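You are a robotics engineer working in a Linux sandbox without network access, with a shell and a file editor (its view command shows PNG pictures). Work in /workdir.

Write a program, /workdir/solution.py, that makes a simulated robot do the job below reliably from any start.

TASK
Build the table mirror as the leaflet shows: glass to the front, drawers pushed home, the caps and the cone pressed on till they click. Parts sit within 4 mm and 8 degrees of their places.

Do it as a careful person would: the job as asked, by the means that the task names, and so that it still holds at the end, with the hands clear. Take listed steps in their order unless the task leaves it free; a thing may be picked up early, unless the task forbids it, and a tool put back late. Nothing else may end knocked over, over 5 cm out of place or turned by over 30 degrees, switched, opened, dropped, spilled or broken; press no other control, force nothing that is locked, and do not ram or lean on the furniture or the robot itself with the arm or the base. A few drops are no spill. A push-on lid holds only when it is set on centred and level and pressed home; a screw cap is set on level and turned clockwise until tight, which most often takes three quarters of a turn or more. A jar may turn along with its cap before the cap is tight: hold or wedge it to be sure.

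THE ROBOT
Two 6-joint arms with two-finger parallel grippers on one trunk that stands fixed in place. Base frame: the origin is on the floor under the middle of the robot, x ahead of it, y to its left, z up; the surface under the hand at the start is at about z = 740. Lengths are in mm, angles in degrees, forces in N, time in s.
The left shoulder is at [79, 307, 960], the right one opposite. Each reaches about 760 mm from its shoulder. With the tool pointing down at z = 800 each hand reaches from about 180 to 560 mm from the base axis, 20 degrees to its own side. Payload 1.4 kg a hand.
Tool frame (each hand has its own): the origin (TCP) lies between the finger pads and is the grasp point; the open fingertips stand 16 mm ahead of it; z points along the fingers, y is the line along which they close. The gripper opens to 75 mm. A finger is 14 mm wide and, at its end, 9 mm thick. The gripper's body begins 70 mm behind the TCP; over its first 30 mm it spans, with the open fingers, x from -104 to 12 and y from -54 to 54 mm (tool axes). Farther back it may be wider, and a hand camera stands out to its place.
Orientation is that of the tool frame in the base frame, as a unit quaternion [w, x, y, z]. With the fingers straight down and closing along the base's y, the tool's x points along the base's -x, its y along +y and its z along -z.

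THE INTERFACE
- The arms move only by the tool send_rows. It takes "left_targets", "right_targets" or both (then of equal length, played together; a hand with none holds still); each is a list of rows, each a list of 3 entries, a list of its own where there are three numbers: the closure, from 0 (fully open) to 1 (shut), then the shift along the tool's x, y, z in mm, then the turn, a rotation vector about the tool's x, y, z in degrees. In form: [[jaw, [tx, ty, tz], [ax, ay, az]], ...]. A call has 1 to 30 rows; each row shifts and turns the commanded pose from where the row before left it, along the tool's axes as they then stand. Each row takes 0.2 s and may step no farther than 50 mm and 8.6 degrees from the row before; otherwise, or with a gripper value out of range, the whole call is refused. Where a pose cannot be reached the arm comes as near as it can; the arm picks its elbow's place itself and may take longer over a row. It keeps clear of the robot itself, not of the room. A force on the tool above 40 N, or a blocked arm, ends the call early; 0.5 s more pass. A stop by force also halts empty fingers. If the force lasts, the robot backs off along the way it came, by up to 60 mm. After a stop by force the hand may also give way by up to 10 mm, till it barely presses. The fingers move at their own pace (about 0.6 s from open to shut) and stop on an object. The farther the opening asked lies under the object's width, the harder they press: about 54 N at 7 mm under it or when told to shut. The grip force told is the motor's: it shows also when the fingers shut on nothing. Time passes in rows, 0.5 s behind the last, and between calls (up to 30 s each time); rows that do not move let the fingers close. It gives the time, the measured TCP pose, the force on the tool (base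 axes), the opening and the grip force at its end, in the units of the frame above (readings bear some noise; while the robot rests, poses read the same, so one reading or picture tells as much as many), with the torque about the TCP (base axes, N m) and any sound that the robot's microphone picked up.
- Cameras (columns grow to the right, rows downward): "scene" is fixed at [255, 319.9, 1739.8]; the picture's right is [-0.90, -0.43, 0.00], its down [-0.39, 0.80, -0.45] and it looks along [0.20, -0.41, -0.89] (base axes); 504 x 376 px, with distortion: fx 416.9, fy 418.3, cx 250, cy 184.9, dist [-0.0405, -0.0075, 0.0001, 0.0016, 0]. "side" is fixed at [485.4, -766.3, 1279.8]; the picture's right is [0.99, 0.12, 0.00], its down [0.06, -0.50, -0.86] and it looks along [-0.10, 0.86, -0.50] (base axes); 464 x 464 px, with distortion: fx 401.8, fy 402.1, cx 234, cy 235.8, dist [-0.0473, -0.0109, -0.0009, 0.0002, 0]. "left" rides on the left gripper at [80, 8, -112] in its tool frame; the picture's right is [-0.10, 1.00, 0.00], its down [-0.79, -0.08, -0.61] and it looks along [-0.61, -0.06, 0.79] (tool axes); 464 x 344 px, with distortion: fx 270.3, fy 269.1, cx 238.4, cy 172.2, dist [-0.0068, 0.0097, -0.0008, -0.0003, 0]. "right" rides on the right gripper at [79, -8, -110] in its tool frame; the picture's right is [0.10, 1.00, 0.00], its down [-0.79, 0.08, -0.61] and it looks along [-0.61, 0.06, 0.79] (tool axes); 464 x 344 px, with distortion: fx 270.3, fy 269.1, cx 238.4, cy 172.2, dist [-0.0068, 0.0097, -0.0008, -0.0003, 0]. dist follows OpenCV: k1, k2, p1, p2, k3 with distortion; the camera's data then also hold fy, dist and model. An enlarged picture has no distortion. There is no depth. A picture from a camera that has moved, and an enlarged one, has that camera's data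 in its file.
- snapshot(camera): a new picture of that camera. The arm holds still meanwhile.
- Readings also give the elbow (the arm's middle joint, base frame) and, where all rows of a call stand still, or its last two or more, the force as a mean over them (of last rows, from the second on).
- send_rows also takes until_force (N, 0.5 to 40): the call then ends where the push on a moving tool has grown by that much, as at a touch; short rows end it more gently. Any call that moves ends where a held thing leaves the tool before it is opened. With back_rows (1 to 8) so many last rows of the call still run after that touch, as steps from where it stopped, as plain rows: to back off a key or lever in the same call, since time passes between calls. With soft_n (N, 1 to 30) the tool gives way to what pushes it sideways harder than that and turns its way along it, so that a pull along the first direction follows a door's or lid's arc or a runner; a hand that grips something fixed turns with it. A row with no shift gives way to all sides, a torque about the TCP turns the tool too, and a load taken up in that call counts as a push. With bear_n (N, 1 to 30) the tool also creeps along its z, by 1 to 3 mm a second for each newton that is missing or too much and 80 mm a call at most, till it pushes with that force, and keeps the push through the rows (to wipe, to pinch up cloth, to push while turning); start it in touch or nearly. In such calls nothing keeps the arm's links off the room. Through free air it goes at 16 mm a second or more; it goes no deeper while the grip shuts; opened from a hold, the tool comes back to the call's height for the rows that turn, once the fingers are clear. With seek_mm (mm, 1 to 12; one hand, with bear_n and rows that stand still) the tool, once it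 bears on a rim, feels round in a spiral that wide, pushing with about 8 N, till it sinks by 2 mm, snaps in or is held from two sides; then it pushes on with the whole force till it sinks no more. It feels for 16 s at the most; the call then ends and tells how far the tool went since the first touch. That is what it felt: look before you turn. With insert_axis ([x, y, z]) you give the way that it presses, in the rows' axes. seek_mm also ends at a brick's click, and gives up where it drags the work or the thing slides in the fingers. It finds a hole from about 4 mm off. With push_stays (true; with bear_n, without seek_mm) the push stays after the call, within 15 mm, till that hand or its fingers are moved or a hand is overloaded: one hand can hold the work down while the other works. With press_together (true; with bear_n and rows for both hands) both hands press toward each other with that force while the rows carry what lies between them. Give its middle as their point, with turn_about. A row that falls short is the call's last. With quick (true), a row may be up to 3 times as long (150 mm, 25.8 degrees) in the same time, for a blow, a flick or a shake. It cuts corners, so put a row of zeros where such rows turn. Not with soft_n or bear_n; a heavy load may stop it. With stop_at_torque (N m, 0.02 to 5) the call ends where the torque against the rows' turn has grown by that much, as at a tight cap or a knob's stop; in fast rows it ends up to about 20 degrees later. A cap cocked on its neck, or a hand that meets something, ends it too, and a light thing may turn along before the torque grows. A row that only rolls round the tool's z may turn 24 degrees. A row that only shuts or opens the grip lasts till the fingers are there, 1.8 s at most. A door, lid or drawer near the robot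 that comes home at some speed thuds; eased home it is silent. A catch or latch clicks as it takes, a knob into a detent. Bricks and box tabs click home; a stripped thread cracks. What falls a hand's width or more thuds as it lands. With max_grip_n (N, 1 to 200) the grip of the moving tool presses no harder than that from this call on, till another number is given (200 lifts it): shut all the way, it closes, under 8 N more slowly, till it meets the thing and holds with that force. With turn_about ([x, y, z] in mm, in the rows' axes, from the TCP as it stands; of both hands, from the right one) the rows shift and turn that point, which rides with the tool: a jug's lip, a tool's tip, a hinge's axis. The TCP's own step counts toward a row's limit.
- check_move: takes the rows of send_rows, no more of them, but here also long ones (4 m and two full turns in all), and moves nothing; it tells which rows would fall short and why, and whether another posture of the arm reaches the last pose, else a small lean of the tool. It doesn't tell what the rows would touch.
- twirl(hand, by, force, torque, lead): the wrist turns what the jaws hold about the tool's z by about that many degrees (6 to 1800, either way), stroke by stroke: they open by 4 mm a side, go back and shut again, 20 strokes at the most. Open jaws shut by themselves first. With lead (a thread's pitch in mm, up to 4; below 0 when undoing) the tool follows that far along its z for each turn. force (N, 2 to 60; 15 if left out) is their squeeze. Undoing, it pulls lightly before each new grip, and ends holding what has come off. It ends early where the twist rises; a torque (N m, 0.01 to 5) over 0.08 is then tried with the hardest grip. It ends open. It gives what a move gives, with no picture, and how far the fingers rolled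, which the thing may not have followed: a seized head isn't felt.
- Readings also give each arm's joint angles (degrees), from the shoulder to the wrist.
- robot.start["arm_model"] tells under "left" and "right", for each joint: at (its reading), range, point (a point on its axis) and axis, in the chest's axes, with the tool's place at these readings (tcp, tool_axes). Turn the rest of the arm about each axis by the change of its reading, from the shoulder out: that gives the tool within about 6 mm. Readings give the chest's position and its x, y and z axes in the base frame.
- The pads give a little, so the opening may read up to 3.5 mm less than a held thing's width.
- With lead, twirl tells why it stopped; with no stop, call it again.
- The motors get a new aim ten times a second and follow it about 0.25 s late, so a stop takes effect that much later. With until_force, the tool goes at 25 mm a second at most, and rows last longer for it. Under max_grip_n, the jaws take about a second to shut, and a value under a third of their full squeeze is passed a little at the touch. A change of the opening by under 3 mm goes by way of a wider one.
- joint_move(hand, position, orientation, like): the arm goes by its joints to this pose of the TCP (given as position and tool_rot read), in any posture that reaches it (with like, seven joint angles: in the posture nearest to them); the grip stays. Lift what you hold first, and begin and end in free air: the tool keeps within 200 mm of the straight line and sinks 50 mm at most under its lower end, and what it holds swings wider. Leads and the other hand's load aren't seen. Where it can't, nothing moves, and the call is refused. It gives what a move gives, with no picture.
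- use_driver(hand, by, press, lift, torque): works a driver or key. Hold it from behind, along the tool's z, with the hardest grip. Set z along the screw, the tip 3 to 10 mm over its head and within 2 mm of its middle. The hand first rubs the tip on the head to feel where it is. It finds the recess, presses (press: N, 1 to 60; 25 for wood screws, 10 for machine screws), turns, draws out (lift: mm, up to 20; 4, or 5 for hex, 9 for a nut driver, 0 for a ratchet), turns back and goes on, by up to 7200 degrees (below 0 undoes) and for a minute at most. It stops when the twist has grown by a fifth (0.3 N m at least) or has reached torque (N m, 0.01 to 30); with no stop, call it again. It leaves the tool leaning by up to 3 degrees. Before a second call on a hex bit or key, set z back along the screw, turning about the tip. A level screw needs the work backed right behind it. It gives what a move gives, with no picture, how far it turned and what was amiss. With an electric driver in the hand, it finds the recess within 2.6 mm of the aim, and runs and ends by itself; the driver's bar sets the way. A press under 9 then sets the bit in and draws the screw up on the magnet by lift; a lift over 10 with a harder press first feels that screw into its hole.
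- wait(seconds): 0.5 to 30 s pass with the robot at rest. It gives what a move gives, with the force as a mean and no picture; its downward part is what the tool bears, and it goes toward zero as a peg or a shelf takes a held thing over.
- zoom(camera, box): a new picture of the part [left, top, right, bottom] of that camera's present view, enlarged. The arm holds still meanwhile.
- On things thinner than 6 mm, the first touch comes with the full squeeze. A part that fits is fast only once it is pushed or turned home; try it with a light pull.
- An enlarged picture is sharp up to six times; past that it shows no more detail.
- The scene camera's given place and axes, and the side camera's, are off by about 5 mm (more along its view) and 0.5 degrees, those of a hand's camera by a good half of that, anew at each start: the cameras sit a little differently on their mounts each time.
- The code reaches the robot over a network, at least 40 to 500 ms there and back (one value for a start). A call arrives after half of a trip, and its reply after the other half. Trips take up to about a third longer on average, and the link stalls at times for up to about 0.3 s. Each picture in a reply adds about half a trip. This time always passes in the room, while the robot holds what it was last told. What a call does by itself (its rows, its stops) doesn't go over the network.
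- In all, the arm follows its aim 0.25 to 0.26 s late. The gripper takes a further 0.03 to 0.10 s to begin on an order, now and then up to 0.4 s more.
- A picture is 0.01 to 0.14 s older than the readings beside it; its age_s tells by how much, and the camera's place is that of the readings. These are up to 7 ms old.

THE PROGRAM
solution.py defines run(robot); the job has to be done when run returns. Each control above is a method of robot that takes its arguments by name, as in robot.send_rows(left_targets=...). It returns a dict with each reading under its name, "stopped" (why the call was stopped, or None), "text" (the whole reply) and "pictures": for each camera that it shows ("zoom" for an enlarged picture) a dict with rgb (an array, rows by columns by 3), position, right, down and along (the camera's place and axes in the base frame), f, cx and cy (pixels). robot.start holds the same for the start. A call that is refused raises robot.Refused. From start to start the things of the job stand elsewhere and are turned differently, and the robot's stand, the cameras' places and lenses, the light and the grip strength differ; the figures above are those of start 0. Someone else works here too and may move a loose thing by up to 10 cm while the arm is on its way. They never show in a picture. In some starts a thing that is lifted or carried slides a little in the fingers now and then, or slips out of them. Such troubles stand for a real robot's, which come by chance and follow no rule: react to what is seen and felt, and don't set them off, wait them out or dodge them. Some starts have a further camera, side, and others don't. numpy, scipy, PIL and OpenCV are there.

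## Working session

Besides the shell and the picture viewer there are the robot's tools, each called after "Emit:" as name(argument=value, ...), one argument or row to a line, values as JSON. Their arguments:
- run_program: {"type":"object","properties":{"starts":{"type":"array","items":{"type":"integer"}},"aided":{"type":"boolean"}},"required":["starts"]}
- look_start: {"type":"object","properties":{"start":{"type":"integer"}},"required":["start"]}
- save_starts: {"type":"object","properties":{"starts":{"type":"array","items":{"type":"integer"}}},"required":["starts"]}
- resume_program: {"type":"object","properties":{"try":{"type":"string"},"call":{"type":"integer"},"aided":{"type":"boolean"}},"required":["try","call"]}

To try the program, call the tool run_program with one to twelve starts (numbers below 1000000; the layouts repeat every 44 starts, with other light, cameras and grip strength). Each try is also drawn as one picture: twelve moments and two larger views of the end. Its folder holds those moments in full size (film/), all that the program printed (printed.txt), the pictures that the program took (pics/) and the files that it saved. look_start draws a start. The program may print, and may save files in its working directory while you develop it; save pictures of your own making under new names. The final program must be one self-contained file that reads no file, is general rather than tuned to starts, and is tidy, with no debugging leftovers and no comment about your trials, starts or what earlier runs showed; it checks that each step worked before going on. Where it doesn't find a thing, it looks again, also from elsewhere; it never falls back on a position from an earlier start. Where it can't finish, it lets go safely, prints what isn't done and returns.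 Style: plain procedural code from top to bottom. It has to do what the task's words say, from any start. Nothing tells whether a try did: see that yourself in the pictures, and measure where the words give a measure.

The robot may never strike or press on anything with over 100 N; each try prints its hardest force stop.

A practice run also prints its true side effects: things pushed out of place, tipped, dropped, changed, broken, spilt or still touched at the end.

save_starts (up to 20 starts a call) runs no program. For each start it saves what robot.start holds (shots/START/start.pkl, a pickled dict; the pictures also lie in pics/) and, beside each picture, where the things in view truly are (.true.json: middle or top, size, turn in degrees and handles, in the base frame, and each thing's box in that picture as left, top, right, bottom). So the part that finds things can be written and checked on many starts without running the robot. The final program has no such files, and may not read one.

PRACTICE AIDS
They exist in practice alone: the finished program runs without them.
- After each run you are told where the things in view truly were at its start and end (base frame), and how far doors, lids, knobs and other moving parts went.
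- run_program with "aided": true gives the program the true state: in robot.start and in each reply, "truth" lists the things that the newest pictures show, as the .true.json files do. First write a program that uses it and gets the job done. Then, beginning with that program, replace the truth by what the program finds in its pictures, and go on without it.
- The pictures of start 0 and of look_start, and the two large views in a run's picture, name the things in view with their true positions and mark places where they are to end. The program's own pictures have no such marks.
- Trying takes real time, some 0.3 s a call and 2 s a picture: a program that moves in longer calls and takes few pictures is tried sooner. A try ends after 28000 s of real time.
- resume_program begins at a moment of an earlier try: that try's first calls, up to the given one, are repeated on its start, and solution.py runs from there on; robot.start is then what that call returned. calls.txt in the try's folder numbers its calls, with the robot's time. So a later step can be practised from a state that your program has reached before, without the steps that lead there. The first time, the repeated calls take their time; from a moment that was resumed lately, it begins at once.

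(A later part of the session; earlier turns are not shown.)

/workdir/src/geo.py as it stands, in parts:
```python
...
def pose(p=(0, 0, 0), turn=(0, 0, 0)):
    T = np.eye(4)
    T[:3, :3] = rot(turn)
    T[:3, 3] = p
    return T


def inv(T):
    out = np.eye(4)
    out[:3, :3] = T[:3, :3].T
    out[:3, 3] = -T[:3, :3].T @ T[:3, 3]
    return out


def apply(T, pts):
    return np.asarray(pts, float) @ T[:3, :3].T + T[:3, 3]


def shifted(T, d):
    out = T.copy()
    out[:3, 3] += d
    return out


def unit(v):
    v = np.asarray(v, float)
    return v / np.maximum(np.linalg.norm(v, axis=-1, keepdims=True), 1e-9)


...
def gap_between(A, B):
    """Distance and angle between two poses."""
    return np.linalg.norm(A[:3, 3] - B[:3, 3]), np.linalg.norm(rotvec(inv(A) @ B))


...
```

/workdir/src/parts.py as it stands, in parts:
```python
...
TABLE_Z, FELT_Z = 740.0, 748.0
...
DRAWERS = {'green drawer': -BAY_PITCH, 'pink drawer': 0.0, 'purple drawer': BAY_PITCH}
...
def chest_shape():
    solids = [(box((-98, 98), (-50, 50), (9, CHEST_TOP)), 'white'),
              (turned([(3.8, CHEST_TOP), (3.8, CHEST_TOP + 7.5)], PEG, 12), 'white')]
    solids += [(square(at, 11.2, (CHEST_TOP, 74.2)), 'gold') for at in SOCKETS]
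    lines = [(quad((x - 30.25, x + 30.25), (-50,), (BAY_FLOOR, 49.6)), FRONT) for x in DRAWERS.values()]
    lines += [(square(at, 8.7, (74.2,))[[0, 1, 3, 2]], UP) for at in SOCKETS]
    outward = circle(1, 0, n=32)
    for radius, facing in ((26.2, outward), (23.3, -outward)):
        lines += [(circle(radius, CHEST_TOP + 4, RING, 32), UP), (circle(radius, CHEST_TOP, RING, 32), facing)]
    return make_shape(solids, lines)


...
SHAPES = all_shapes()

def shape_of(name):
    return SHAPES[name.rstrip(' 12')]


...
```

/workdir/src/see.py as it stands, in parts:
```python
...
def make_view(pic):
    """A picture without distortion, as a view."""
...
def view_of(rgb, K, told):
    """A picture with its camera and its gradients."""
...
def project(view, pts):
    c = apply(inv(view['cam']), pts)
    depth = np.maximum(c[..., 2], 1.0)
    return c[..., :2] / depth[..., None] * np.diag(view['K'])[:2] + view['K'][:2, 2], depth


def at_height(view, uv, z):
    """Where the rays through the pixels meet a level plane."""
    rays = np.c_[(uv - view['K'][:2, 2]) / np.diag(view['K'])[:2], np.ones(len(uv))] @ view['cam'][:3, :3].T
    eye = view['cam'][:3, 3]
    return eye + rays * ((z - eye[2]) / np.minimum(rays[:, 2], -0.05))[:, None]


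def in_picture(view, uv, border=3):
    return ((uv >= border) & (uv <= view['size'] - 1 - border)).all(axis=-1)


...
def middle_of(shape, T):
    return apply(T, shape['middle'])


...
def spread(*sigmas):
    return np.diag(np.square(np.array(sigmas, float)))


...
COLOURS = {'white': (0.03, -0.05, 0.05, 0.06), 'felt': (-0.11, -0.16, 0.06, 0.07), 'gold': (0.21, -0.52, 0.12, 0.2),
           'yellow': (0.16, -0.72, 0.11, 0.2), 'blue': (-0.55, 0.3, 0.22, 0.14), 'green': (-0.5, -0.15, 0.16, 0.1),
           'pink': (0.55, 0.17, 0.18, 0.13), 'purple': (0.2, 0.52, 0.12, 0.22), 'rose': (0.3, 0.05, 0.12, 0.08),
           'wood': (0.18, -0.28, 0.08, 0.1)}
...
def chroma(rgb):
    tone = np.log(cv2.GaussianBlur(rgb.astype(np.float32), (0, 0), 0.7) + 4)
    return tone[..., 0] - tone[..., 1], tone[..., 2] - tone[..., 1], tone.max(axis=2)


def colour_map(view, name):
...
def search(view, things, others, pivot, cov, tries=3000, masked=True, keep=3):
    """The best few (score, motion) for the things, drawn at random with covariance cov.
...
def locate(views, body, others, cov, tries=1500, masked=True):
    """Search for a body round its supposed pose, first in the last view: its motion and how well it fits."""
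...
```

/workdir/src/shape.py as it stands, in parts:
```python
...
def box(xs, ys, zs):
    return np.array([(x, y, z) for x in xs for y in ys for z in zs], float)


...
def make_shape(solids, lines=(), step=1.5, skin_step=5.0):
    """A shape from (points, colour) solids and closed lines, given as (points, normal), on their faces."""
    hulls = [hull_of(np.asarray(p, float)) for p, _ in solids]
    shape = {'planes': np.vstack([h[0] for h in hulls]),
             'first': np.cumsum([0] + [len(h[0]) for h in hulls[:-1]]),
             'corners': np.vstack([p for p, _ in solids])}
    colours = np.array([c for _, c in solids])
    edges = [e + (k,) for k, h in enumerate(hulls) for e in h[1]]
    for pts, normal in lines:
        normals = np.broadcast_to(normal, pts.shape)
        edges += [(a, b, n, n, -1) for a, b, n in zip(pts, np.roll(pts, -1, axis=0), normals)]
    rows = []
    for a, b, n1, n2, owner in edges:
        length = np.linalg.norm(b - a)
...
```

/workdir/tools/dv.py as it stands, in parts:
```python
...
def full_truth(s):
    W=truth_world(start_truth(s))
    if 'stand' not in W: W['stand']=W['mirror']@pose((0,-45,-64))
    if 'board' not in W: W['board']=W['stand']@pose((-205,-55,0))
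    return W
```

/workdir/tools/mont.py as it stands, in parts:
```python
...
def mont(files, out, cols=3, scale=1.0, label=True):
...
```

Emit:
run_program(
  starts=[1,2,3,4,5,7,8,10,12,16],
  aided=true,
)

```text
start 1: the program ran to its end; ended at 6 s after 7 calls; force stops 0; side effects: none; picture: runs/006_start1/film.png
truly, at the start (base frame, mm): cream drawer chest middle [373.0, 108.0, 785.0], turned 170.0 degrees; green mini drawer middle [340.0, 339.0, 765.0], turned -95.0 degrees; pink mini drawer middle [487.0, 326.0, 765.0], turned -95.0 degrees; purple mini drawer middle [332.0, 249.0, 765.0], turned -95.0 degrees; gold mirror post middle [384.0, -87.0, 805.0], turned -95.0 degrees; gold mirror post middle [377.0, -166.0, 805.0], turned -95.0 degrees; round pink mirror middle [470.0, -135.0, 812.0], turned -95.0 degrees; blue earring dish middle [382.0, 3.0, 756.0], turned -83.0 degrees; white post cap middle [274.0, -45.0, 759.0], turned -37.0 degrees; white post cap middle [281.0, -112.0, 759.0], turned -95.0 degrees; yellow ring cone middle [265.0, -155.0, 773.0], turned 9.0 degrees; folded lilac t-shirt middle [419.0, -434.0, 769.0], turned -89.0 degrees; green felt board middle [389.0, 79.0, 744.0], turned -95.0 degrees; folded lilac t-shirt middle [436.0, -429.0, 749.0], turned -91.0 degrees; wooden parts stand middle [425.0, -131.0, 781.0], turned -95.0 degrees
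truly, at the end (base frame, mm): cream drawer chest middle [373.0, 108.0, 785.0], turned 170.0 degrees; green mini drawer middle [340.0, 339.0, 765.0], turned -95.0 degrees; pink mini drawer middle [487.0, 326.0, 765.0], turned -95.0 degrees; purple mini drawer middle [332.0, 249.0, 765.0], turned -95.0 degrees; gold mirror post middle [384.0, -87.0, 805.0], turned -95.0 degrees; gold mirror post middle [377.0, -166.0, 805.0], turned -95.0 degrees; round pink mirror middle [470.0, -135.0, 812.0], turned -95.0 degrees; blue earring dish middle [382.0, 3.0, 756.0], turned -83.0 degrees; white post cap middle [274.0, -45.0, 759.0], turned -37.0 degrees; white post cap middle [281.0, -112.0, 759.0], turned -95.0 degrees; yellow ring cone middle [265.0, -155.0, 773.0], turned 9.0 degrees; folded lilac t-shirt middle [419.0, -434.0, 769.0], turned -89.0 degrees; folded lilac t-shirt middle [436.0, -429.0, 749.0], turned -91.0 degrees; wooden parts stand middle [425.0, -131.0, 781.0], turned -95.0 degrees; white washing basket middle [475.0, 540.0, 785.0], turned -180.0 degrees; green felt board middle [389.0, 79.0, 744.0], turned -95.0 degrees
4

start 2: the program ran to its end; ended at 8 s after 7 calls; force stops 0; side effects: none; picture: runs/006_start2/film.png
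truly, at the start (base frame, mm): cream drawer chest middle [433.0, 42.0, 785.0], turned 171.0 degrees; green mini drawer middle [422.0, 273.0, 765.0], turned -93.0 degrees; pink mini drawer middle [569.0, 265.0, 765.0], turned -93.0 degrees; purple mini drawer middle [417.0, 184.0, 765.0], turned -93.0 degrees; gold mirror post middle [480.0, -151.0, 805.0], turned -93.0 degrees; gold mirror post middle [475.0, -231.0, 805.0], turned -93.0 degrees; round pink mirror middle [568.0, -196.0, 812.0], turned -93.0 degrees; blue earring dish middle [701.0, 305.0, 748.0], turned -9.0 degrees; white post cap middle [363.0, -130.0, 759.0], turned 160.0 degrees; white post cap middle [378.0, -180.0, 759.0], turned -93.0 degrees; yellow ring cone middle [375.0, -240.0, 773.0], turned -93.0 degrees; wooden parts stand middle [523.0, -193.0, 781.0], turned -93.0 degrees; green felt board middle [480.0, 15.0, 744.0], turned -93.0 degrees; white washing basket middle [575.0, 490.0, 785.0], turned 180.0 degrees; lilac t-shirt middle [598.0, 498.0, 788.0]; folded lilac t-shirt middle [519.0, -484.0, 769.0], turned -89.0 degrees
truly, at the end (base frame, mm): cream drawer chest middle [433.0, 42.0, 785.0], turned 171.0 degrees; green mini drawer middle [422.0, 273.0, 765.0], turned -93.0 degrees; pink mini drawer middle [569.0, 265.0, 765.0], turned -93.0 degrees; purple mini drawer middle [417.0, 184.0, 765.0], turned -93.0 degrees; gold mirror post middle [480.0, -151.0, 805.0], turned -93.0 degrees; gold mirror post middle [475.0, -231.0, 805.0], turned -93.0 degrees; round pink mirror middle [568.0, -196.0, 812.0], turned -93.0 degrees; blue earring dish middle [701.0, 305.0, 748.0], turned -9.0 degrees; white post cap middle [363.0, -130.0, 759.0], turned 160.0 degrees; white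 post cap middle [378.0, -180.0, 759.0], turned -93.0 degrees; yellow ring cone middle [375.0, -240.0, 773.0], turned -93.0 degrees; folded lilac t-shirt middle [519.0, -484.0, 769.0], turned -89.0 degrees
4

start 3: the program ran to its end; ended at 6 s after 7 calls; force stops 0; side effects: none; picture: runs/006_start3/film.png
truly, at the start (base frame, mm): cream drawer chest middle [519.0, 85.0, 782.0], turned -93.0 degrees; green mini drawer middle [317.0, 245.0, 765.0], turned -92.0 degrees; pink mini drawer middle [464.0, 239.0, 765.0], turned -92.0 degrees; purple mini drawer middle [313.0, 155.0, 765.0], turned -92.0 degrees; gold mirror post middle [381.0, -178.0, 805.0], turned -92.0 degrees; gold mirror post middle [378.0, -258.0, 805.0], turned -92.0 degrees; round pink mirror middle [469.0, -222.0, 812.0], turned -92.0 degrees; blue earring dish middle [285.0, -75.0, 756.0], turned 135.0 degrees; white post cap middle [294.0, -143.0, 759.0], turned -66.0 degrees; white post cap middle [280.0, -209.0, 759.0], turned -92.0 degrees; yellow ring cone middle [274.0, -258.0, 773.0], turned -103.0 degrees; wooden parts stand middle [425.0, -220.0, 781.0], turned -92.0 degrees; green felt board middle [378.0, -13.0, 744.0], turned -92.0 degrees
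truly, at the end (base frame, mm): cream drawer chest middle [519.0, 85.0, 782.0], turned -93.0 degrees; green mini drawer middle [317.0, 245.0, 765.0], turned -92.0 degrees; pink mini drawer middle [464.0, 239.0, 765.0], turned -92.0 degrees; purple mini drawer middle [313.0, 155.0, 765.0], turned -92.0 degrees; gold mirror post middle [381.0, -178.0, 805.0], turned -92.0 degrees; gold mirror post middle [378.0, -258.0, 805.0], turned -92.0 degrees; round pink mirror middle [469.0, -222.0, 812.0], turned -92.0 degrees; blue earring dish middle [285.0, -75.0, 756.0], turned 135.0 degrees; white post cap middle [294.0, -143.0, 759.0], turned -66.0 degrees; white post cap middle [280.0, -209.0, 759.0], turned -92.0 degrees; yellow ring cone middle [274.0, -258.0, 773.0], turned -103.0 degrees; folded lilac t-shirt middle [419.0, -534.0, 769.0], turned -89.0 degrees; folded lilac t-shirt middle [436.0, -529.0, 749.0], turned -91.0 degrees; wooden parts stand middle [425.0, -220.0, 781.0], turned -92.0 degrees; white washing basket middle [475.0, 440.0, 785.0], turned -180.0 degrees; lilac t-shirt middle [497.0, 448.0, 788.0]
4

start 4: the program ran to its end; ended at 6 s after 7 calls; force stops 0; side effects: none; picture: runs/006_start4/film.png
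truly, at the start (base frame, mm): cream drawer chest middle [440.0, 40.0, 785.0], turned -146.0 degrees; green mini drawer middle [351.0, 298.0, 765.0], turned -90.0 degrees; pink mini drawer middle [498.0, 299.0, 765.0], turned -90.0 degrees; purple mini drawer middle [352.0, 208.0, 765.0], turned -90.0 degrees; gold mirror post middle [436.0, -122.0, 805.0], turned -90.0 degrees; gold mirror post middle [437.0, -202.0, 805.0], turned -90.0 degrees; round pink mirror middle [527.0, -161.0, 812.0], turned -90.0 degrees; blue earring dish middle [584.0, 226.0, 753.0], turned -10.0 degrees; white post cap middle [336.0, -98.0, 759.0], turned -90.0 degrees; white post cap middle [336.0, -139.0, 759.0], turned -172.0 degrees; yellow ring cone middle [355.0, -217.0, 773.0], turned -93.0 degrees; green felt board middle [425.0, 43.0, 744.0], turned -90.0 degrees; folded lilac t-shirt middle [469.0, -484.0, 769.0], turned -89.0 degrees; folded lilac t-shirt middle [486.0, -479.0, 749.0], turned -91.0 degrees; wooden parts stand middle [482.0, -161.0, 781.0], turned -90.0 degrees
truly, at the end (base frame, mm): cream drawer chest middle [440.0, 40.0, 785.0], turned -146.0 degrees; green mini drawer middle [351.0, 298.0, 765.0], turned -90.0 degrees; pink mini drawer middle [498.0, 299.0, 765.0], turned -90.0 degrees; purple mini drawer middle [352.0, 208.0, 765.0], turned -90.0 degrees; gold mirror post middle [436.0, -122.0, 805.0], turned -90.0 degrees; gold mirror post middle [437.0, -202.0, 805.0], turned -90.0 degrees; round pink mirror middle [527.0, -161.0, 812.0], turned -90.0 degrees; blue earring dish middle [584.0, 226.0, 753.0], turned -10.0 degrees; white post cap middle [336.0, -98.0, 759.0], turned -90.0 degrees; white post cap middle [336.0, -139.0, 759.0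], turned -172.0 degrees; yellow ring cone middle [355.0, -217.0, 773.0], turned -93.0 degrees; folded lilac t-shirt middle [469.0, -484.0, 769.0], turned -89.0 degrees; folded lilac t-shirt middle [486.0, -479.0, 749.0], turned -91.0 degrees
4

start 5: the program ran to its end; ended at 7 s after 7 calls; force stops 0; side effects: none; picture: runs/006_start5/film.png
truly, at the start (base frame, mm): cream drawer chest middle [430.0, 37.0, 785.0], turned -91.0 degrees; green mini drawer middle [318.0, 284.0, 765.0], turned -91.0 degrees; pink mini drawer middle [465.0, 281.0, 765.0], turned -91.0 degrees; purple mini drawer middle [316.0, 194.0, 765.0], turned -91.0 degrees; gold mirror post middle [392.0, -138.0, 805.0], turned -91.0 degrees; gold mirror post middle [390.0, -218.0, 805.0], turned -91.0 degrees; round pink mirror middle [481.0, -179.0, 812.0], turned -91.0 degrees; blue earring dish middle [311.0, 86.0, 756.0], turned 53.0 degrees; white post cap middle [292.0, -111.0, 759.0], turned -91.0 degrees; white post cap middle [291.0, -171.0, 759.0], turned -91.0 degrees; yellow ring cone middle [273.0, -230.0, 773.0], turned 17.0 degrees; green felt board middle [385.0, 28.0, 744.0], turned -91.0 degrees; wooden parts stand middle [436.0, -179.0, 781.0], turned -91.0 degrees; table mirror leaflet middle [665.0, -53.0, 873.0], turned -92.0 degrees; folded lilac t-shirt middle [419.0, -484.0, 769.0], turned -89.0 degrees; folded lilac t-shirt middle [436.0, -479.0, 749.0], turned -91.0 degrees
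truly, at the end (base frame, mm): cream drawer chest middle [430.0, 37.0, 785.0], turned -91.0 degrees; green mini drawer middle [318.0, 284.0, 765.0], turned -91.0 degrees; pink mini drawer middle [465.0, 281.0, 765.0], turned -91.0 degrees; purple mini drawer middle [316.0, 194.0, 765.0], turned -91.0 degrees; gold mirror post middle [392.0, -138.0, 805.0], turned -91.0 degrees; gold mirror post middle [390.0, -218.0, 805.0], turned -91.0 degrees; round pink mirror middle [481.0, -179.0, 812.0], turned -91.0 degrees; blue earring dish middle [311.0, 86.0, 756.0], turned 53.0 degrees; white post cap middle [292.0, -111.0, 759.0], turned -91.0 degrees; white post cap middle [291.0, -171.0, 759.0], turned -91.0 degrees; yellow ring cone middle [273.0, -230.0, 773.0], turned 17.0 degrees; folded lilac t-shirt middle [419.0, -484.0, 769.0], turned -89.0 degrees; folded lilac t-shirt middle [436.0, -479.0, 749.0], turned -91.0 degrees; white washing basket middle [475.0, 490.0, 785.0], turned -180.0 degrees; wooden parts stand middle [436.0, -179.0, 781.0], turned -91.0 degrees; lilac t-shirt middle [497.0, 498.0, 788.0]
4

start 7: the program ran to its end; ended at 6 s after 7 calls; force stops 0; side effects: none; picture: runs/006_start7/film.png
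truly, at the start (base frame, mm): cream drawer chest middle [546.0, 47.0, 785.0], turned -98.0 degrees; green mini drawer middle [342.0, 296.0, 765.0], turned -90.0 degrees; pink mini drawer middle [489.0, 297.0, 765.0], turned -90.0 degrees; purple mini drawer middle [343.0, 206.0, 765.0], turned -90.0 degrees; gold mirror post middle [428.0, -123.0, 805.0], turned -90.0 degrees; gold mirror post middle [429.0, -203.0, 805.0], turned -90.0 degrees; round pink mirror middle [518.0, -162.0, 812.0], turned -90.0 degrees; blue earring dish middle [442.0, 199.0, 756.0], turned -138.0 degrees; white post cap middle [328.0, -99.0, 759.0], turned -90.0 degrees; white post cap middle [322.0, -168.0, 759.0], turned 88.0 degrees; yellow ring cone middle [329.0, -219.0, 773.0], turned -90.0 degrees; green felt board middle [417.0, 42.0, 744.0], turned -90.0 degrees; folded lilac t-shirt middle [469.0, -484.0, 769.0], turned -89.0 degrees; folded lilac t-shirt middle [486.0, -479.0, 749.0], turned -91.0 degrees; wooden parts stand middle [473.0, -163.0, 781.0], turned -90.0 degrees
truly, at the end (base frame, mm): cream drawer chest middle [546.0, 47.0, 785.0], turned -98.0 degrees; green mini drawer middle [342.0, 296.0, 765.0], turned -90.0 degrees; pink mini drawer middle [489.0, 297.0, 765.0], turned -90.0 degrees; purple mini drawer middle [343.0, 206.0, 765.0], turned -90.0 degrees; gold mirror post middle [428.0, -123.0, 805.0], turned -90.0 degrees; gold mirror post middle [429.0, -203.0, 805.0], turned -90.0 degrees; round pink mirror middle [518.0, -162.0, 812.0], turned -90.0 degrees; blue earring dish middle [442.0, 199.0, 756.0], turned -138.0 degrees; white post cap middle [328.0, -99.0, 759.0], turned -90.0 degrees; white post cap middle [322.0, -168.0, 759.0],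 turned 88.0 degrees; yellow ring cone middle [329.0, -219.0, 773.0], turned -90.0 degrees; folded lilac t-shirt middle [469.0, -484.0, 769.0], turned -89.0 degrees; folded lilac t-shirt middle [486.0, -479.0, 749.0], turned -91.0 degrees
4

start 8: the program ran to its end; ended at 6 s after 7 calls; force stops 0; side effects: none; picture: runs/006_start8/film.png
truly, at the start (base frame, mm): cream drawer chest middle [418.0, -79.0, 785.0], turned -12.0 degrees; green mini drawer middle [349.0, 185.0, 765.0], turned -89.0 degrees; pink mini drawer middle [511.0, 179.0, 765.0], turned -133.0 degrees; purple mini drawer middle [350.0, 95.0, 765.0], turned -89.0 degrees; gold mirror post middle [438.0, -233.0, 805.0], turned -89.0 degrees; gold mirror post middle [439.0, -313.0, 805.0], turned -89.0 degrees; round pink mirror middle [528.0, -272.0, 812.0], turned -89.0 degrees; blue earring dish middle [619.0, 18.0, 748.0], turned 1.0 degrees; white post cap middle [348.0, -221.0, 759.0], turned 90.0 degrees; white post cap middle [338.0, -270.0, 759.0], turned -89.0 degrees; yellow ring cone middle [353.0, -349.0, 773.0], turned 28.0 degrees; wooden parts stand middle [483.0, -273.0, 781.0], turned -89.0 degrees; green felt board middle [425.0, -69.0, 744.0], turned -89.0 degrees; folded lilac t-shirt middle [469.0, -584.0, 769.0], turned -89.0 degrees; folded lilac t-shirt middle [486.0, -579.0, 749.0], turned -91.0 degrees
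truly, at the end (base frame, mm): cream drawer chest middle [418.0, -79.0, 785.0], turned -12.0 degrees; green mini drawer middle [349.0, 185.0, 765.0], turned -89.0 degrees; pink mini drawer middle [511.0, 179.0, 765.0], turned -133.0 degrees; purple mini drawer middle [350.0, 95.0, 765.0], turned -89.0 degrees; gold mirror post middle [438.0, -233.0, 805.0], turned -89.0 degrees; gold mirror post middle [439.0, -313.0, 805.0], turned -89.0 degrees; round pink mirror middle [528.0, -272.0, 812.0], turned -89.0 degrees; blue earring dish middle [619.0, 18.0, 748.0], turned 1.0 degrees; white post cap middle [348.0, -221.0, 759.0], turned 90.0 degrees; white post cap middle [338.0, -270.0, 759.0], turned -89.0 degrees; yellow ring cone middle [353.0, -349.0, 773.0], turned 28.0 degrees; wooden parts stand middle [483.0, -273.0, 781.0], turned -89.0 degrees; white washing basket middle [525.0, 390.0, 785.0], turned -180.0 degrees; folded lilac t-shirt middle [469.0, -584.0, 769.0], turned -89.0 degrees
4

start 10: the program ran to its end; ended at 6 s after 7 calls; force stops 0; side effects: none; picture: runs/006_start10/film.png
truly, at the start (base frame, mm): cream drawer chest middle [581.0, 146.0, 785.0], turned 60.0 degrees; green mini drawer middle [409.0, 332.0, 765.0], turned 65.0 degrees; pink mini drawer middle [560.0, 315.0, 765.0], turned -90.0 degrees; purple mini drawer middle [413.0, 225.0, 765.0], turned -90.0 degrees; gold mirror post middle [495.0, -105.0, 805.0], turned -90.0 degrees; gold mirror post middle [495.0, -185.0, 805.0], turned -90.0 degrees; round pink mirror middle [585.0, -145.0, 812.0], turned -90.0 degrees; blue earring dish middle [433.0, -30.0, 756.0], turned -95.0 degrees; white post cap middle [395.0, -80.0, 759.0], turned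 -90.0 degrees; white post cap middle [397.0, -150.0, 759.0], turned -102.0 degrees; yellow ring cone middle [395.0, -200.0, 773.0], turned -90.0 degrees; wooden parts stand middle [540.0, -145.0, 781.0], turned -90.0 degrees; green felt board middle [485.0, 60.0, 744.0], turned -90.0 degrees; white washing basket middle [575.0, 540.0, 785.0], turned -180.0 degrees; folded lilac t-shirt middle [519.0, -434.0, 769.0], turned -89.0 degrees; lilac t-shirt middle [597.0, 548.0, 788.0]
truly, at the end (base frame, mm): cream drawer chest middle [581.0, 146.0, 785.0], turned 60.0 degrees; green mini drawer middle [409.0, 332.0, 765.0], turned 65.0 degrees; pink mini drawer middle [560.0, 315.0, 765.0], turned -90.0 degrees; purple mini drawer middle [413.0, 225.0, 765.0], turned -90.0 degrees; gold mirror post middle [495.0, -105.0, 805.0], turned -90.0 degrees; gold mirror post middle [495.0, -185.0, 805.0], turned -90.0 degrees; round pink mirror middle [585.0, -145.0, 812.0], turned -90.0 degrees; blue earring dish middle [433.0, -30.0, 756.0], turned -95.0 degrees; white post cap middle [395.0, -80.0, 759.0], turned -90.0 degrees; white post cap middle [397.0, -150.0, 759.0], turned -102.0 degrees; yellow ring cone middle [395.0, -200.0, 773.0], turned -90.0 degrees; folded lilac t-shirt middle [519.0, -434.0, 769.0], turned -89.0 degrees; folded lilac t-shirt middle [536.0, -429.0, 749.0], turned -91.0 degrees
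4

start 12: the program ran to its end; ended at 7 s after 7 calls; force stops 0; side effects: none; picture: runs/006_start12/film.png
truly, at the start (base frame, mm): cream drawer chest middle [469.0, -79.0, 785.0], turned 39.0 degrees; green mini drawer middle [463.0, 165.0, 765.0], turned -90.0 degrees; pink mini drawer middle [610.0, 165.0, 765.0], turned -90.0 degrees; purple mini drawer middle [463.0, 75.0, 765.0], turned -90.0 degrees; gold mirror post middle [545.0, -255.0, 805.0], turned -90.0 degrees; gold mirror post middle [545.0, -335.0, 805.0], turned -90.0 degrees; round pink mirror middle [635.0, -295.0, 812.0], turned -90.0 degrees; blue earring dish middle [578.0, 62.0, 756.0], turned 85.0 degrees; white post cap middle [445.0, -230.0, 759.0], turned -90.0 degrees; white post cap middle [445.0, -290.0, 759.0], turned -90.0 degrees; yellow ring cone middle [445.0, -350.0, 773.0], turned -90.0 degrees; wooden parts stand middle [590.0, -295.0, 781.0], turned -90.0 degrees; green felt board middle [535.0, -90.0, 744.0], turned -90.0 degrees; white washing basket middle [625.0, 390.0, 785.0], turned 180.0 degrees; lilac t-shirt middle [648.0, 398.0, 788.0]; folded lilac t-shirt middle [569.0, -584.0, 769.0], turned -89.0 degrees
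truly, at the end (base frame, mm): cream drawer chest middle [469.0, -79.0, 785.0], turned 39.0 degrees; green mini drawer middle [463.0, 165.0, 765.0], turned -90.0 degrees; pink mini drawer middle [610.0, 165.0, 765.0], turned -90.0 degrees; purple mini drawer middle [463.0, 75.0, 765.0], turned -90.0 degrees; gold mirror post middle [545.0, -255.0, 805.0], turned -90.0 degrees; gold mirror post middle [545.0, -335.0, 805.0], turned -90.0 degrees; round pink mirror middle [635.0, -295.0, 812.0], turned -90.0 degrees; blue earring dish middle [578.0, 62.0, 756.0], turned 85.0 degrees; white post cap middle [445.0, -230.0, 759.0], turned -90.0 degrees; white post cap middle [445.0, -290.0, 759.0], turned -90.0 degrees; yellow ring cone middle [445.0, -350.0, 773.0], turned -90.0 degrees
4

start 16: the program ran to its end; ended at 7 s after 7 calls; force stops 0; side effects: none; picture: runs/006_start16/film.png
truly, at the start (base frame, mm): cream drawer chest middle [307.0, 34.0, 785.0], turned 1.0 degrees; green mini drawer middle [242.0, 265.0, 765.0], turned -90.0 degrees; pink mini drawer middle [389.0, 264.0, 765.0], turned -90.0 degrees; purple mini drawer middle [237.0, 162.0, 765.0], turned 19.0 degrees; gold mirror post middle [322.0, -156.0, 805.0], turned -90.0 degrees; gold mirror post middle [322.0, -236.0, 805.0], turned -90.0 degrees; round pink mirror middle [412.0, -196.0, 812.0], turned -90.0 degrees; blue earring dish middle [462.0, -41.0, 756.0], turned -94.0 degrees; white post cap middle [222.0, -130.0, 759.0], turned -90.0 degrees; white post cap middle [222.0, -190.0, 759.0], turned -90.0 degrees; yellow ring cone middle [222.0, -250.0, 773.0], turned -90.0 degrees; green felt board middle [313.0, 9.0, 744.0], turned -90.0 degrees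; wooden parts stand middle [367.0, -196.0, 781.0], turned -90.0 degrees; table mirror leaflet middle [633.0, 14.0, 873.0], turned -82.0 degrees; folded lilac t-shirt middle [369.0, -484.0, 769.0], turned -89.0 degrees; folded lilac t-shirt middle [386.0, -479.0, 749.0], turned -91.0 degrees
truly, at the end (base frame, mm): cream drawer chest middle [307.0, 34.0, 785.0], turned 1.0 degrees; green mini drawer middle [242.0, 265.0, 765.0], turned -90.0 degrees; pink mini drawer middle [389.0, 264.0, 765.0], turned -90.0 degrees; purple mini drawer middle [237.0, 162.0, 765.0], turned 19.0 degrees; gold mirror post middle [322.0, -156.0, 805.0], turned -90.0 degrees; gold mirror post middle [322.0, -236.0, 805.0], turned -90.0 degrees; round pink mirror middle [412.0, -196.0, 812.0], turned -90.0 degrees; blue earring dish middle [462.0, -41.0, 756.0], turned -94.0 degrees; white post cap middle [222.0, -130.0, 759.0], turned -90.0 degrees; white post cap middle [222.0, -190.0, 759.0], turned -90.0 degrees; yellow ring cone middle [222.0, -250.0, 773.0], turned -90.0 degrees; folded lilac t-shirt middle [369.0, -484.0, 769.0], turned -89.0 degrees; folded lilac t-shirt middle [386.0, -479.0, 749.0], turned -91.0 degrees; wooden parts stand middle [367.0, -196.0, 781.0], turned -90.0 degrees; white washing basket middle [425.0, 490.0, 785.0], turned 180.0 degrees; lilac t-shirt middle [448.0, 498.0, 788.0]
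4
```

```bash
cd /workdir && cat > src/find.py <<'E'
from see import *
from parts import *


# ---------------------------------------------------------------- finding the parts in a view

PLACE, DOUBT = {}, {}      # pose and covariance of each thing that is found
PARTS = ['chest', 'mirror', 'post 1', 'post 2', *DRAWERS, 'dish', 'cone', 'cap 1', 'cap 2']
FOUND = 0.33               # least score of a fit that counts


def thing(name):
    return shape_of(name), PLACE[name]


def screens(but=(), grow=1.5):
    """What may hide a thing, as (shape, pose, margin)."""
    return [thing(name) + (grow,) for name in PLACE if name != 'board' and name not in but]


def covered(view, things, grow):
    """Mask of the pixels on the things' solids."""
    mask = np.zeros(view['rgb'].shape[:2], np.uint8)
    for shape, T in things:
        for solid in shape['solids']:
            uv = np.clip(project(view, apply(T, solid))[0], -5000, 5000)
            cv2.fillConvexPoly(mask, cv2.convexHull(uv.round().astype(np.int32)), 1)
    return cv2.dilate(mask, np.ones((2 * grow + 1,) * 2, np.uint8)) > 0


def set_cast(view, pts):
    """Take the camera's colour cast from the felt that is seen at these points."""
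    uv = project(view, pts)[0]
    u, v = uv[in_picture(view, uv)].round().astype(int).T
    a, b, light = (channel[v, u] for channel in chroma(view['rgb']))
    a, b = a - COLOURS['felt'][0], b - COLOURS['felt'][1]
    felt = (np.abs(a) < 0.11) & (np.abs(b) < 0.12) & (light > 3.7) & (light < 5.2)
    if felt.sum() > 30:
        view['cast'] = (float(np.median(a[felt])), float(np.median(b[felt])))


def felt_points():
    return apply(PLACE['board'], box(np.linspace(-280, 280, 40), np.linspace(-130, 130, 20), (0,)))


def find_board(view):
    """The pose of the rectangle that best matches the felt in the view, or None."""
    cell, n, middle = 5.0, 301, np.array([450.0, 0.0, FELT_Z])
    grid = box((np.arange(n) - n // 2) * cell, (np.arange(n) - n // 2) * cell, (0,))
    felt, best = colour_map(view, 'felt') - 0.3, (-1.0, None)
    for yaw in np.arange(-135.0, -44.0, 3.0):
        T = pose(middle, (0, 0, yaw))
        at = project(view, apply(T, grid))[0].reshape(n, n, 2).astype(np.float32)
        fill = cv2.blur(cv2.remap(felt, at, None, cv2.INTER_LINEAR), (int(300 / cell), int(600 / cell)))
        best = max(best, (fill.max(), T @ pose(grid[fill.argmax()])), key=lambda b: b[0])
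    fit = locate([view], [(SHAPES['board'], best[1])], [], spread(10, 10, 2, 0.3, 0.3, 2), 3000)
    return fit['move'] @ best[1] if best[0] > 0.1 and fit['score'] > 0.2 else None


def support(shape, T):
    """The pose let down on the felt or the table, and its doubt in height and tilt."""
    corners = apply(T, shape['corners'])
    over = (np.abs(apply(inv(PLACE['board']), corners)[:, :2]) - (300, 150)).max(axis=1)
    down = shifted(T, (0, 0, -corners[:, 2].min() + shape['feet'] * max(T[2, 2], 0)))
    if over.max() < 8 or over.min() > 0:
        return shifted(down, (0, 0, FELT_Z if over.min() < 0 else TABLE_Z)), (0.3, 0.4, 0.4)
    tilt = 0.6 * np.degrees(np.arctan(8 / np.ptp(shape['corners'][:, :2], axis=0).min() * 2))
    return shifted(down, (0, 0, FELT_Z - 2)), (2.0, tilt, tilt)


def blobs(view, colour, size, height, count):
    """Where the most of a colour lies that no known thing accounts for, near the board."""
    like = colour_map(view, colour) * ~covered(view, [s[:2] for s in screens()], 1)
    if 'mask' in view:
        like *= ~view['mask']
    rows, cols = like.shape
    pixels = box(np.arange(cols), np.arange(rows), (0,))[:, :2]
    where = at_height(view, pixels, FELT_Z + height)
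    local = apply(inv(PLACE['board']), where)
    near = (np.abs(local[:, :2]) < (WHITE_REACH if colour == 'white' else REACH)).all(axis=1)
    scale = view['K'][0, 0] / np.median(project(view, where[near])[1]) if near.any() else 1.0
    like = cv2.GaussianBlur(like * near.reshape(cols, rows).T, (0, 0), 0.3 * size * scale)
    peaks = (like == cv2.dilate(like, np.ones((int(0.8 * size * scale) | 1,) * 2, np.uint8))) & (like > 0.12)
    peaks = np.flatnonzero(peaks.T)
    return where[peaks[np.argsort(-like.T.ravel()[peaks])[:count]]]


REACH, WHITE_REACH = (420, 330), (330, 215)


def guesses(view, name):
    """Poses, with covariances, in which a thing may stand."""
    shape, kind = shape_of(name), kind_of(name)
    out = []
    if kind in STAND_SEATS:
        return [(PLACE['stand'] @ seat, spread(1.5, 1.5, 0.5, 2, 2, 2)) for seat in STAND_SEATS[kind]]
    colour, size, height, step = SEARCHED[kind]
    for spot in blobs(view, colour or name.split()[0], size, height, 4):
        for yaw in np.arange(0, 360, step):
            T = pose(turn=(0, 0, yaw))
            T, (dz, *tilt) = support(shape, shifted(T, spot - apply(T, shape['middle'])))
            T = shifted(T, (at_height(view, project(view, spot[None])[0], apply(T, shape['middle'])[2] + 0.3 * height)[0]
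                            - spot) * (1, 1, 0))
            out.append((T, spread(0.15 * size + 2, 0.15 * size + 2, dz, *tilt, 0.4 * step if step < 360 else 0.01)))
    return out


def seek(view, name):
    """Search the whole view for a thing; gives its score, pose and covariance."""
    shape, others = shape_of(name), screens([name])
    taken = [middle_of(*thing(other)) for other in PLACE if other not in (name, 'board', 'stand')]
    ranked = []
    for T, cov in guesses(view, name):
        if all(np.linalg.norm(middle_of(shape, T) - p) > 12 for p in taken):
            for score, M in search(view, [(shape, T)], others, middle_of(shape, T), cov, 300, keep=0):
                ranked.append((score, M @ T, cov))
    ranked.sort(key=lambda r: -r[0])
    best = (0.0, None, None)
    for _, T, cov in ranked[:6]:
        fit = locate([view], [(shape, T)], others, cov, 600)
        best = max(best, (fit['score'], fit['move'] @ T, fit['cov']), key=lambda b: b[0])
    return best


def joined(tiles, pts, mm_per_px):
    """One view of the space round the points, upright to the board, from pictures of one fixed camera."""
    eye, middle = tiles[0]['cam'][:3, 3], (pts.min(axis=0) + pts.max(axis=0)) / 2
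    along = unit(middle - eye)
    down = unit(np.cross(along, PLACE['board'][:3, 0]))
    cam = shifted(np.eye(4), eye)
    cam[:3, :3] = np.c_[np.cross(down, along), down, along]
    f = np.linalg.norm(middle - eye) / mm_per_px
    c = apply(inv(cam), pts)
    uv = f * c[:, :2] / c[:, 2:]
    K = np.array([[f, 0, -uv[:, 0].min()], [0, f, -uv[:, 1].min()], [0, 0, 1]])
    size = tuple(int(n) for n in np.ptp(uv, axis=0))
    total = weight = 0
    for tile in tiles:
        H = K @ cam[:3, :3].T @ tile['cam'][:3, :3] @ np.linalg.inv(tile['K'])
        inset = [np.minimum(np.arange(n), np.arange(n)[::-1]) for n in tile['size'][::-1]]
        w = (np.minimum.outer(*inset).clip(0, 25) * (tile['K'][0, 0] / f) ** 6).astype(np.float32)
        w = cv2.warpPerspective(w, H, size)[..., None] + 1e-12
        total = total + w * cv2.warpPerspective(tile['rgb'], H, size, flags=cv2.INTER_CUBIC, borderMode=cv2.BORDER_REPLICATE)
        weight = weight + w
    return view_of((total / weight).astype(np.uint8), K, cam)
E
python3 - <<'E'
s=open('/workdir/src/shape.py').read()
s=s.replace("""             'corners': np.vstack([p for p, _ in solids])}""","""             'solids': [p for p, _ in solids], 'corners': np.vstack([p for p, _ in solids]), 'feet': 0.0}""")
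open('/workdir/src/shape.py','w').write(s)
s=open('/workdir/src/parts.py').read()
s=s.replace("    return make_shape(solids, lines)\n","    return dict(make_shape(solids, lines), feet=9.0)\n")
s=s.replace('''def shape_of(name):
    return SHAPES[name.rstrip(' 12')]
''','''STAND_SEATS = {'mirror': [pose((0, 45, 64))], 'post': [pose((x, -45, 3.5)) for x in (-40, 40)]}
# colour, width and height of the patch that gives a thing away, and the step between the yaws to try
SEARCHED = {'chest': ('white', 100, 45, 15), 'stand': ('rose', 60, 64, 15), 'drawer': (None, 60, 18, 15),
            'dish': ('blue', 40, 9, 360), 'cone': ('yellow', 22, 18, 360), 'cap': ('white', 24, 13, 360)}


def kind_of(name):
    return name.rstrip(' 12').split()[-1]


def shape_of(name):
    return SHAPES[name.rstrip(' 12')]
''')
open('/workdir/src/parts.py','w').write(s)
E
cat > tools/t_find.py <<'E'
import sys; sys.path.insert(0,'/workdir/tools')
from dv import *
from find import *
ims=[];leaf=[]
for s in map(int,sys.argv[1:]):
    L=pickle.load(open(f'runs/006_start{s}/log.pkl','rb')); W=full_truth(s); PLACE.clear(); t0=time.time()
    wide=make_view(L['wide']); B=find_board(wide); PLACE['board']=B
    print(s,'board',gap_between(B,W['board']),round(time.time()-t0,1))
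    v=joined([wide]+[make_view(t) for t in L['tiles']],apply(B,np.vstack([box((-370,370),(-200,280),(0,)),box((-300,300),(-150,150),(130,))])),1.2)
    set_cast(v,felt_points())
    ims.append(v['rgb'][...,::-1]); leaf.append(L['leaf']['rgb'][...,::-1])
mont(ims,'v/a.png',4,0.7); mont(leaf,'v/b.png',4,0.9)
E
python3 tools/t_find.py 1 2 3 4 5 7 8 10 12 16
```

```text
1 board (np.float64(13.69027438786192), np.float64(0.22009183706809174)) 1.0
2 board (np.float64(10.682977742766823), np.float64(0.2466326482180112)) 0.4
3 board (np.float64(8.818419619445356), np.float64(0.2193233972815346)) 0.5
4 board (np.float64(12.687655170567691), np.float64(0.3336813984887407)) 0.5
5 board (np.float64(5.191223728081676), np.float64(0.637251592682675)) 0.5
7 board (np.float64(10.501417828725279), np.float64(0.5937434199375095)) 0.5
8 board (np.float64(2.1130368897911826), np.float64(0.3342099456704775)) 0.6
10 board (np.float64(8.748720146003516), np.float64(0.21771705060206673)) 0.5
12 board (np.float64(3.156847705008557), np.float64(0.14187155030350046)) 0.4
16 board (np.float64(9.649999218262186), np.float64(0.24620951133381816)) 0.5
```

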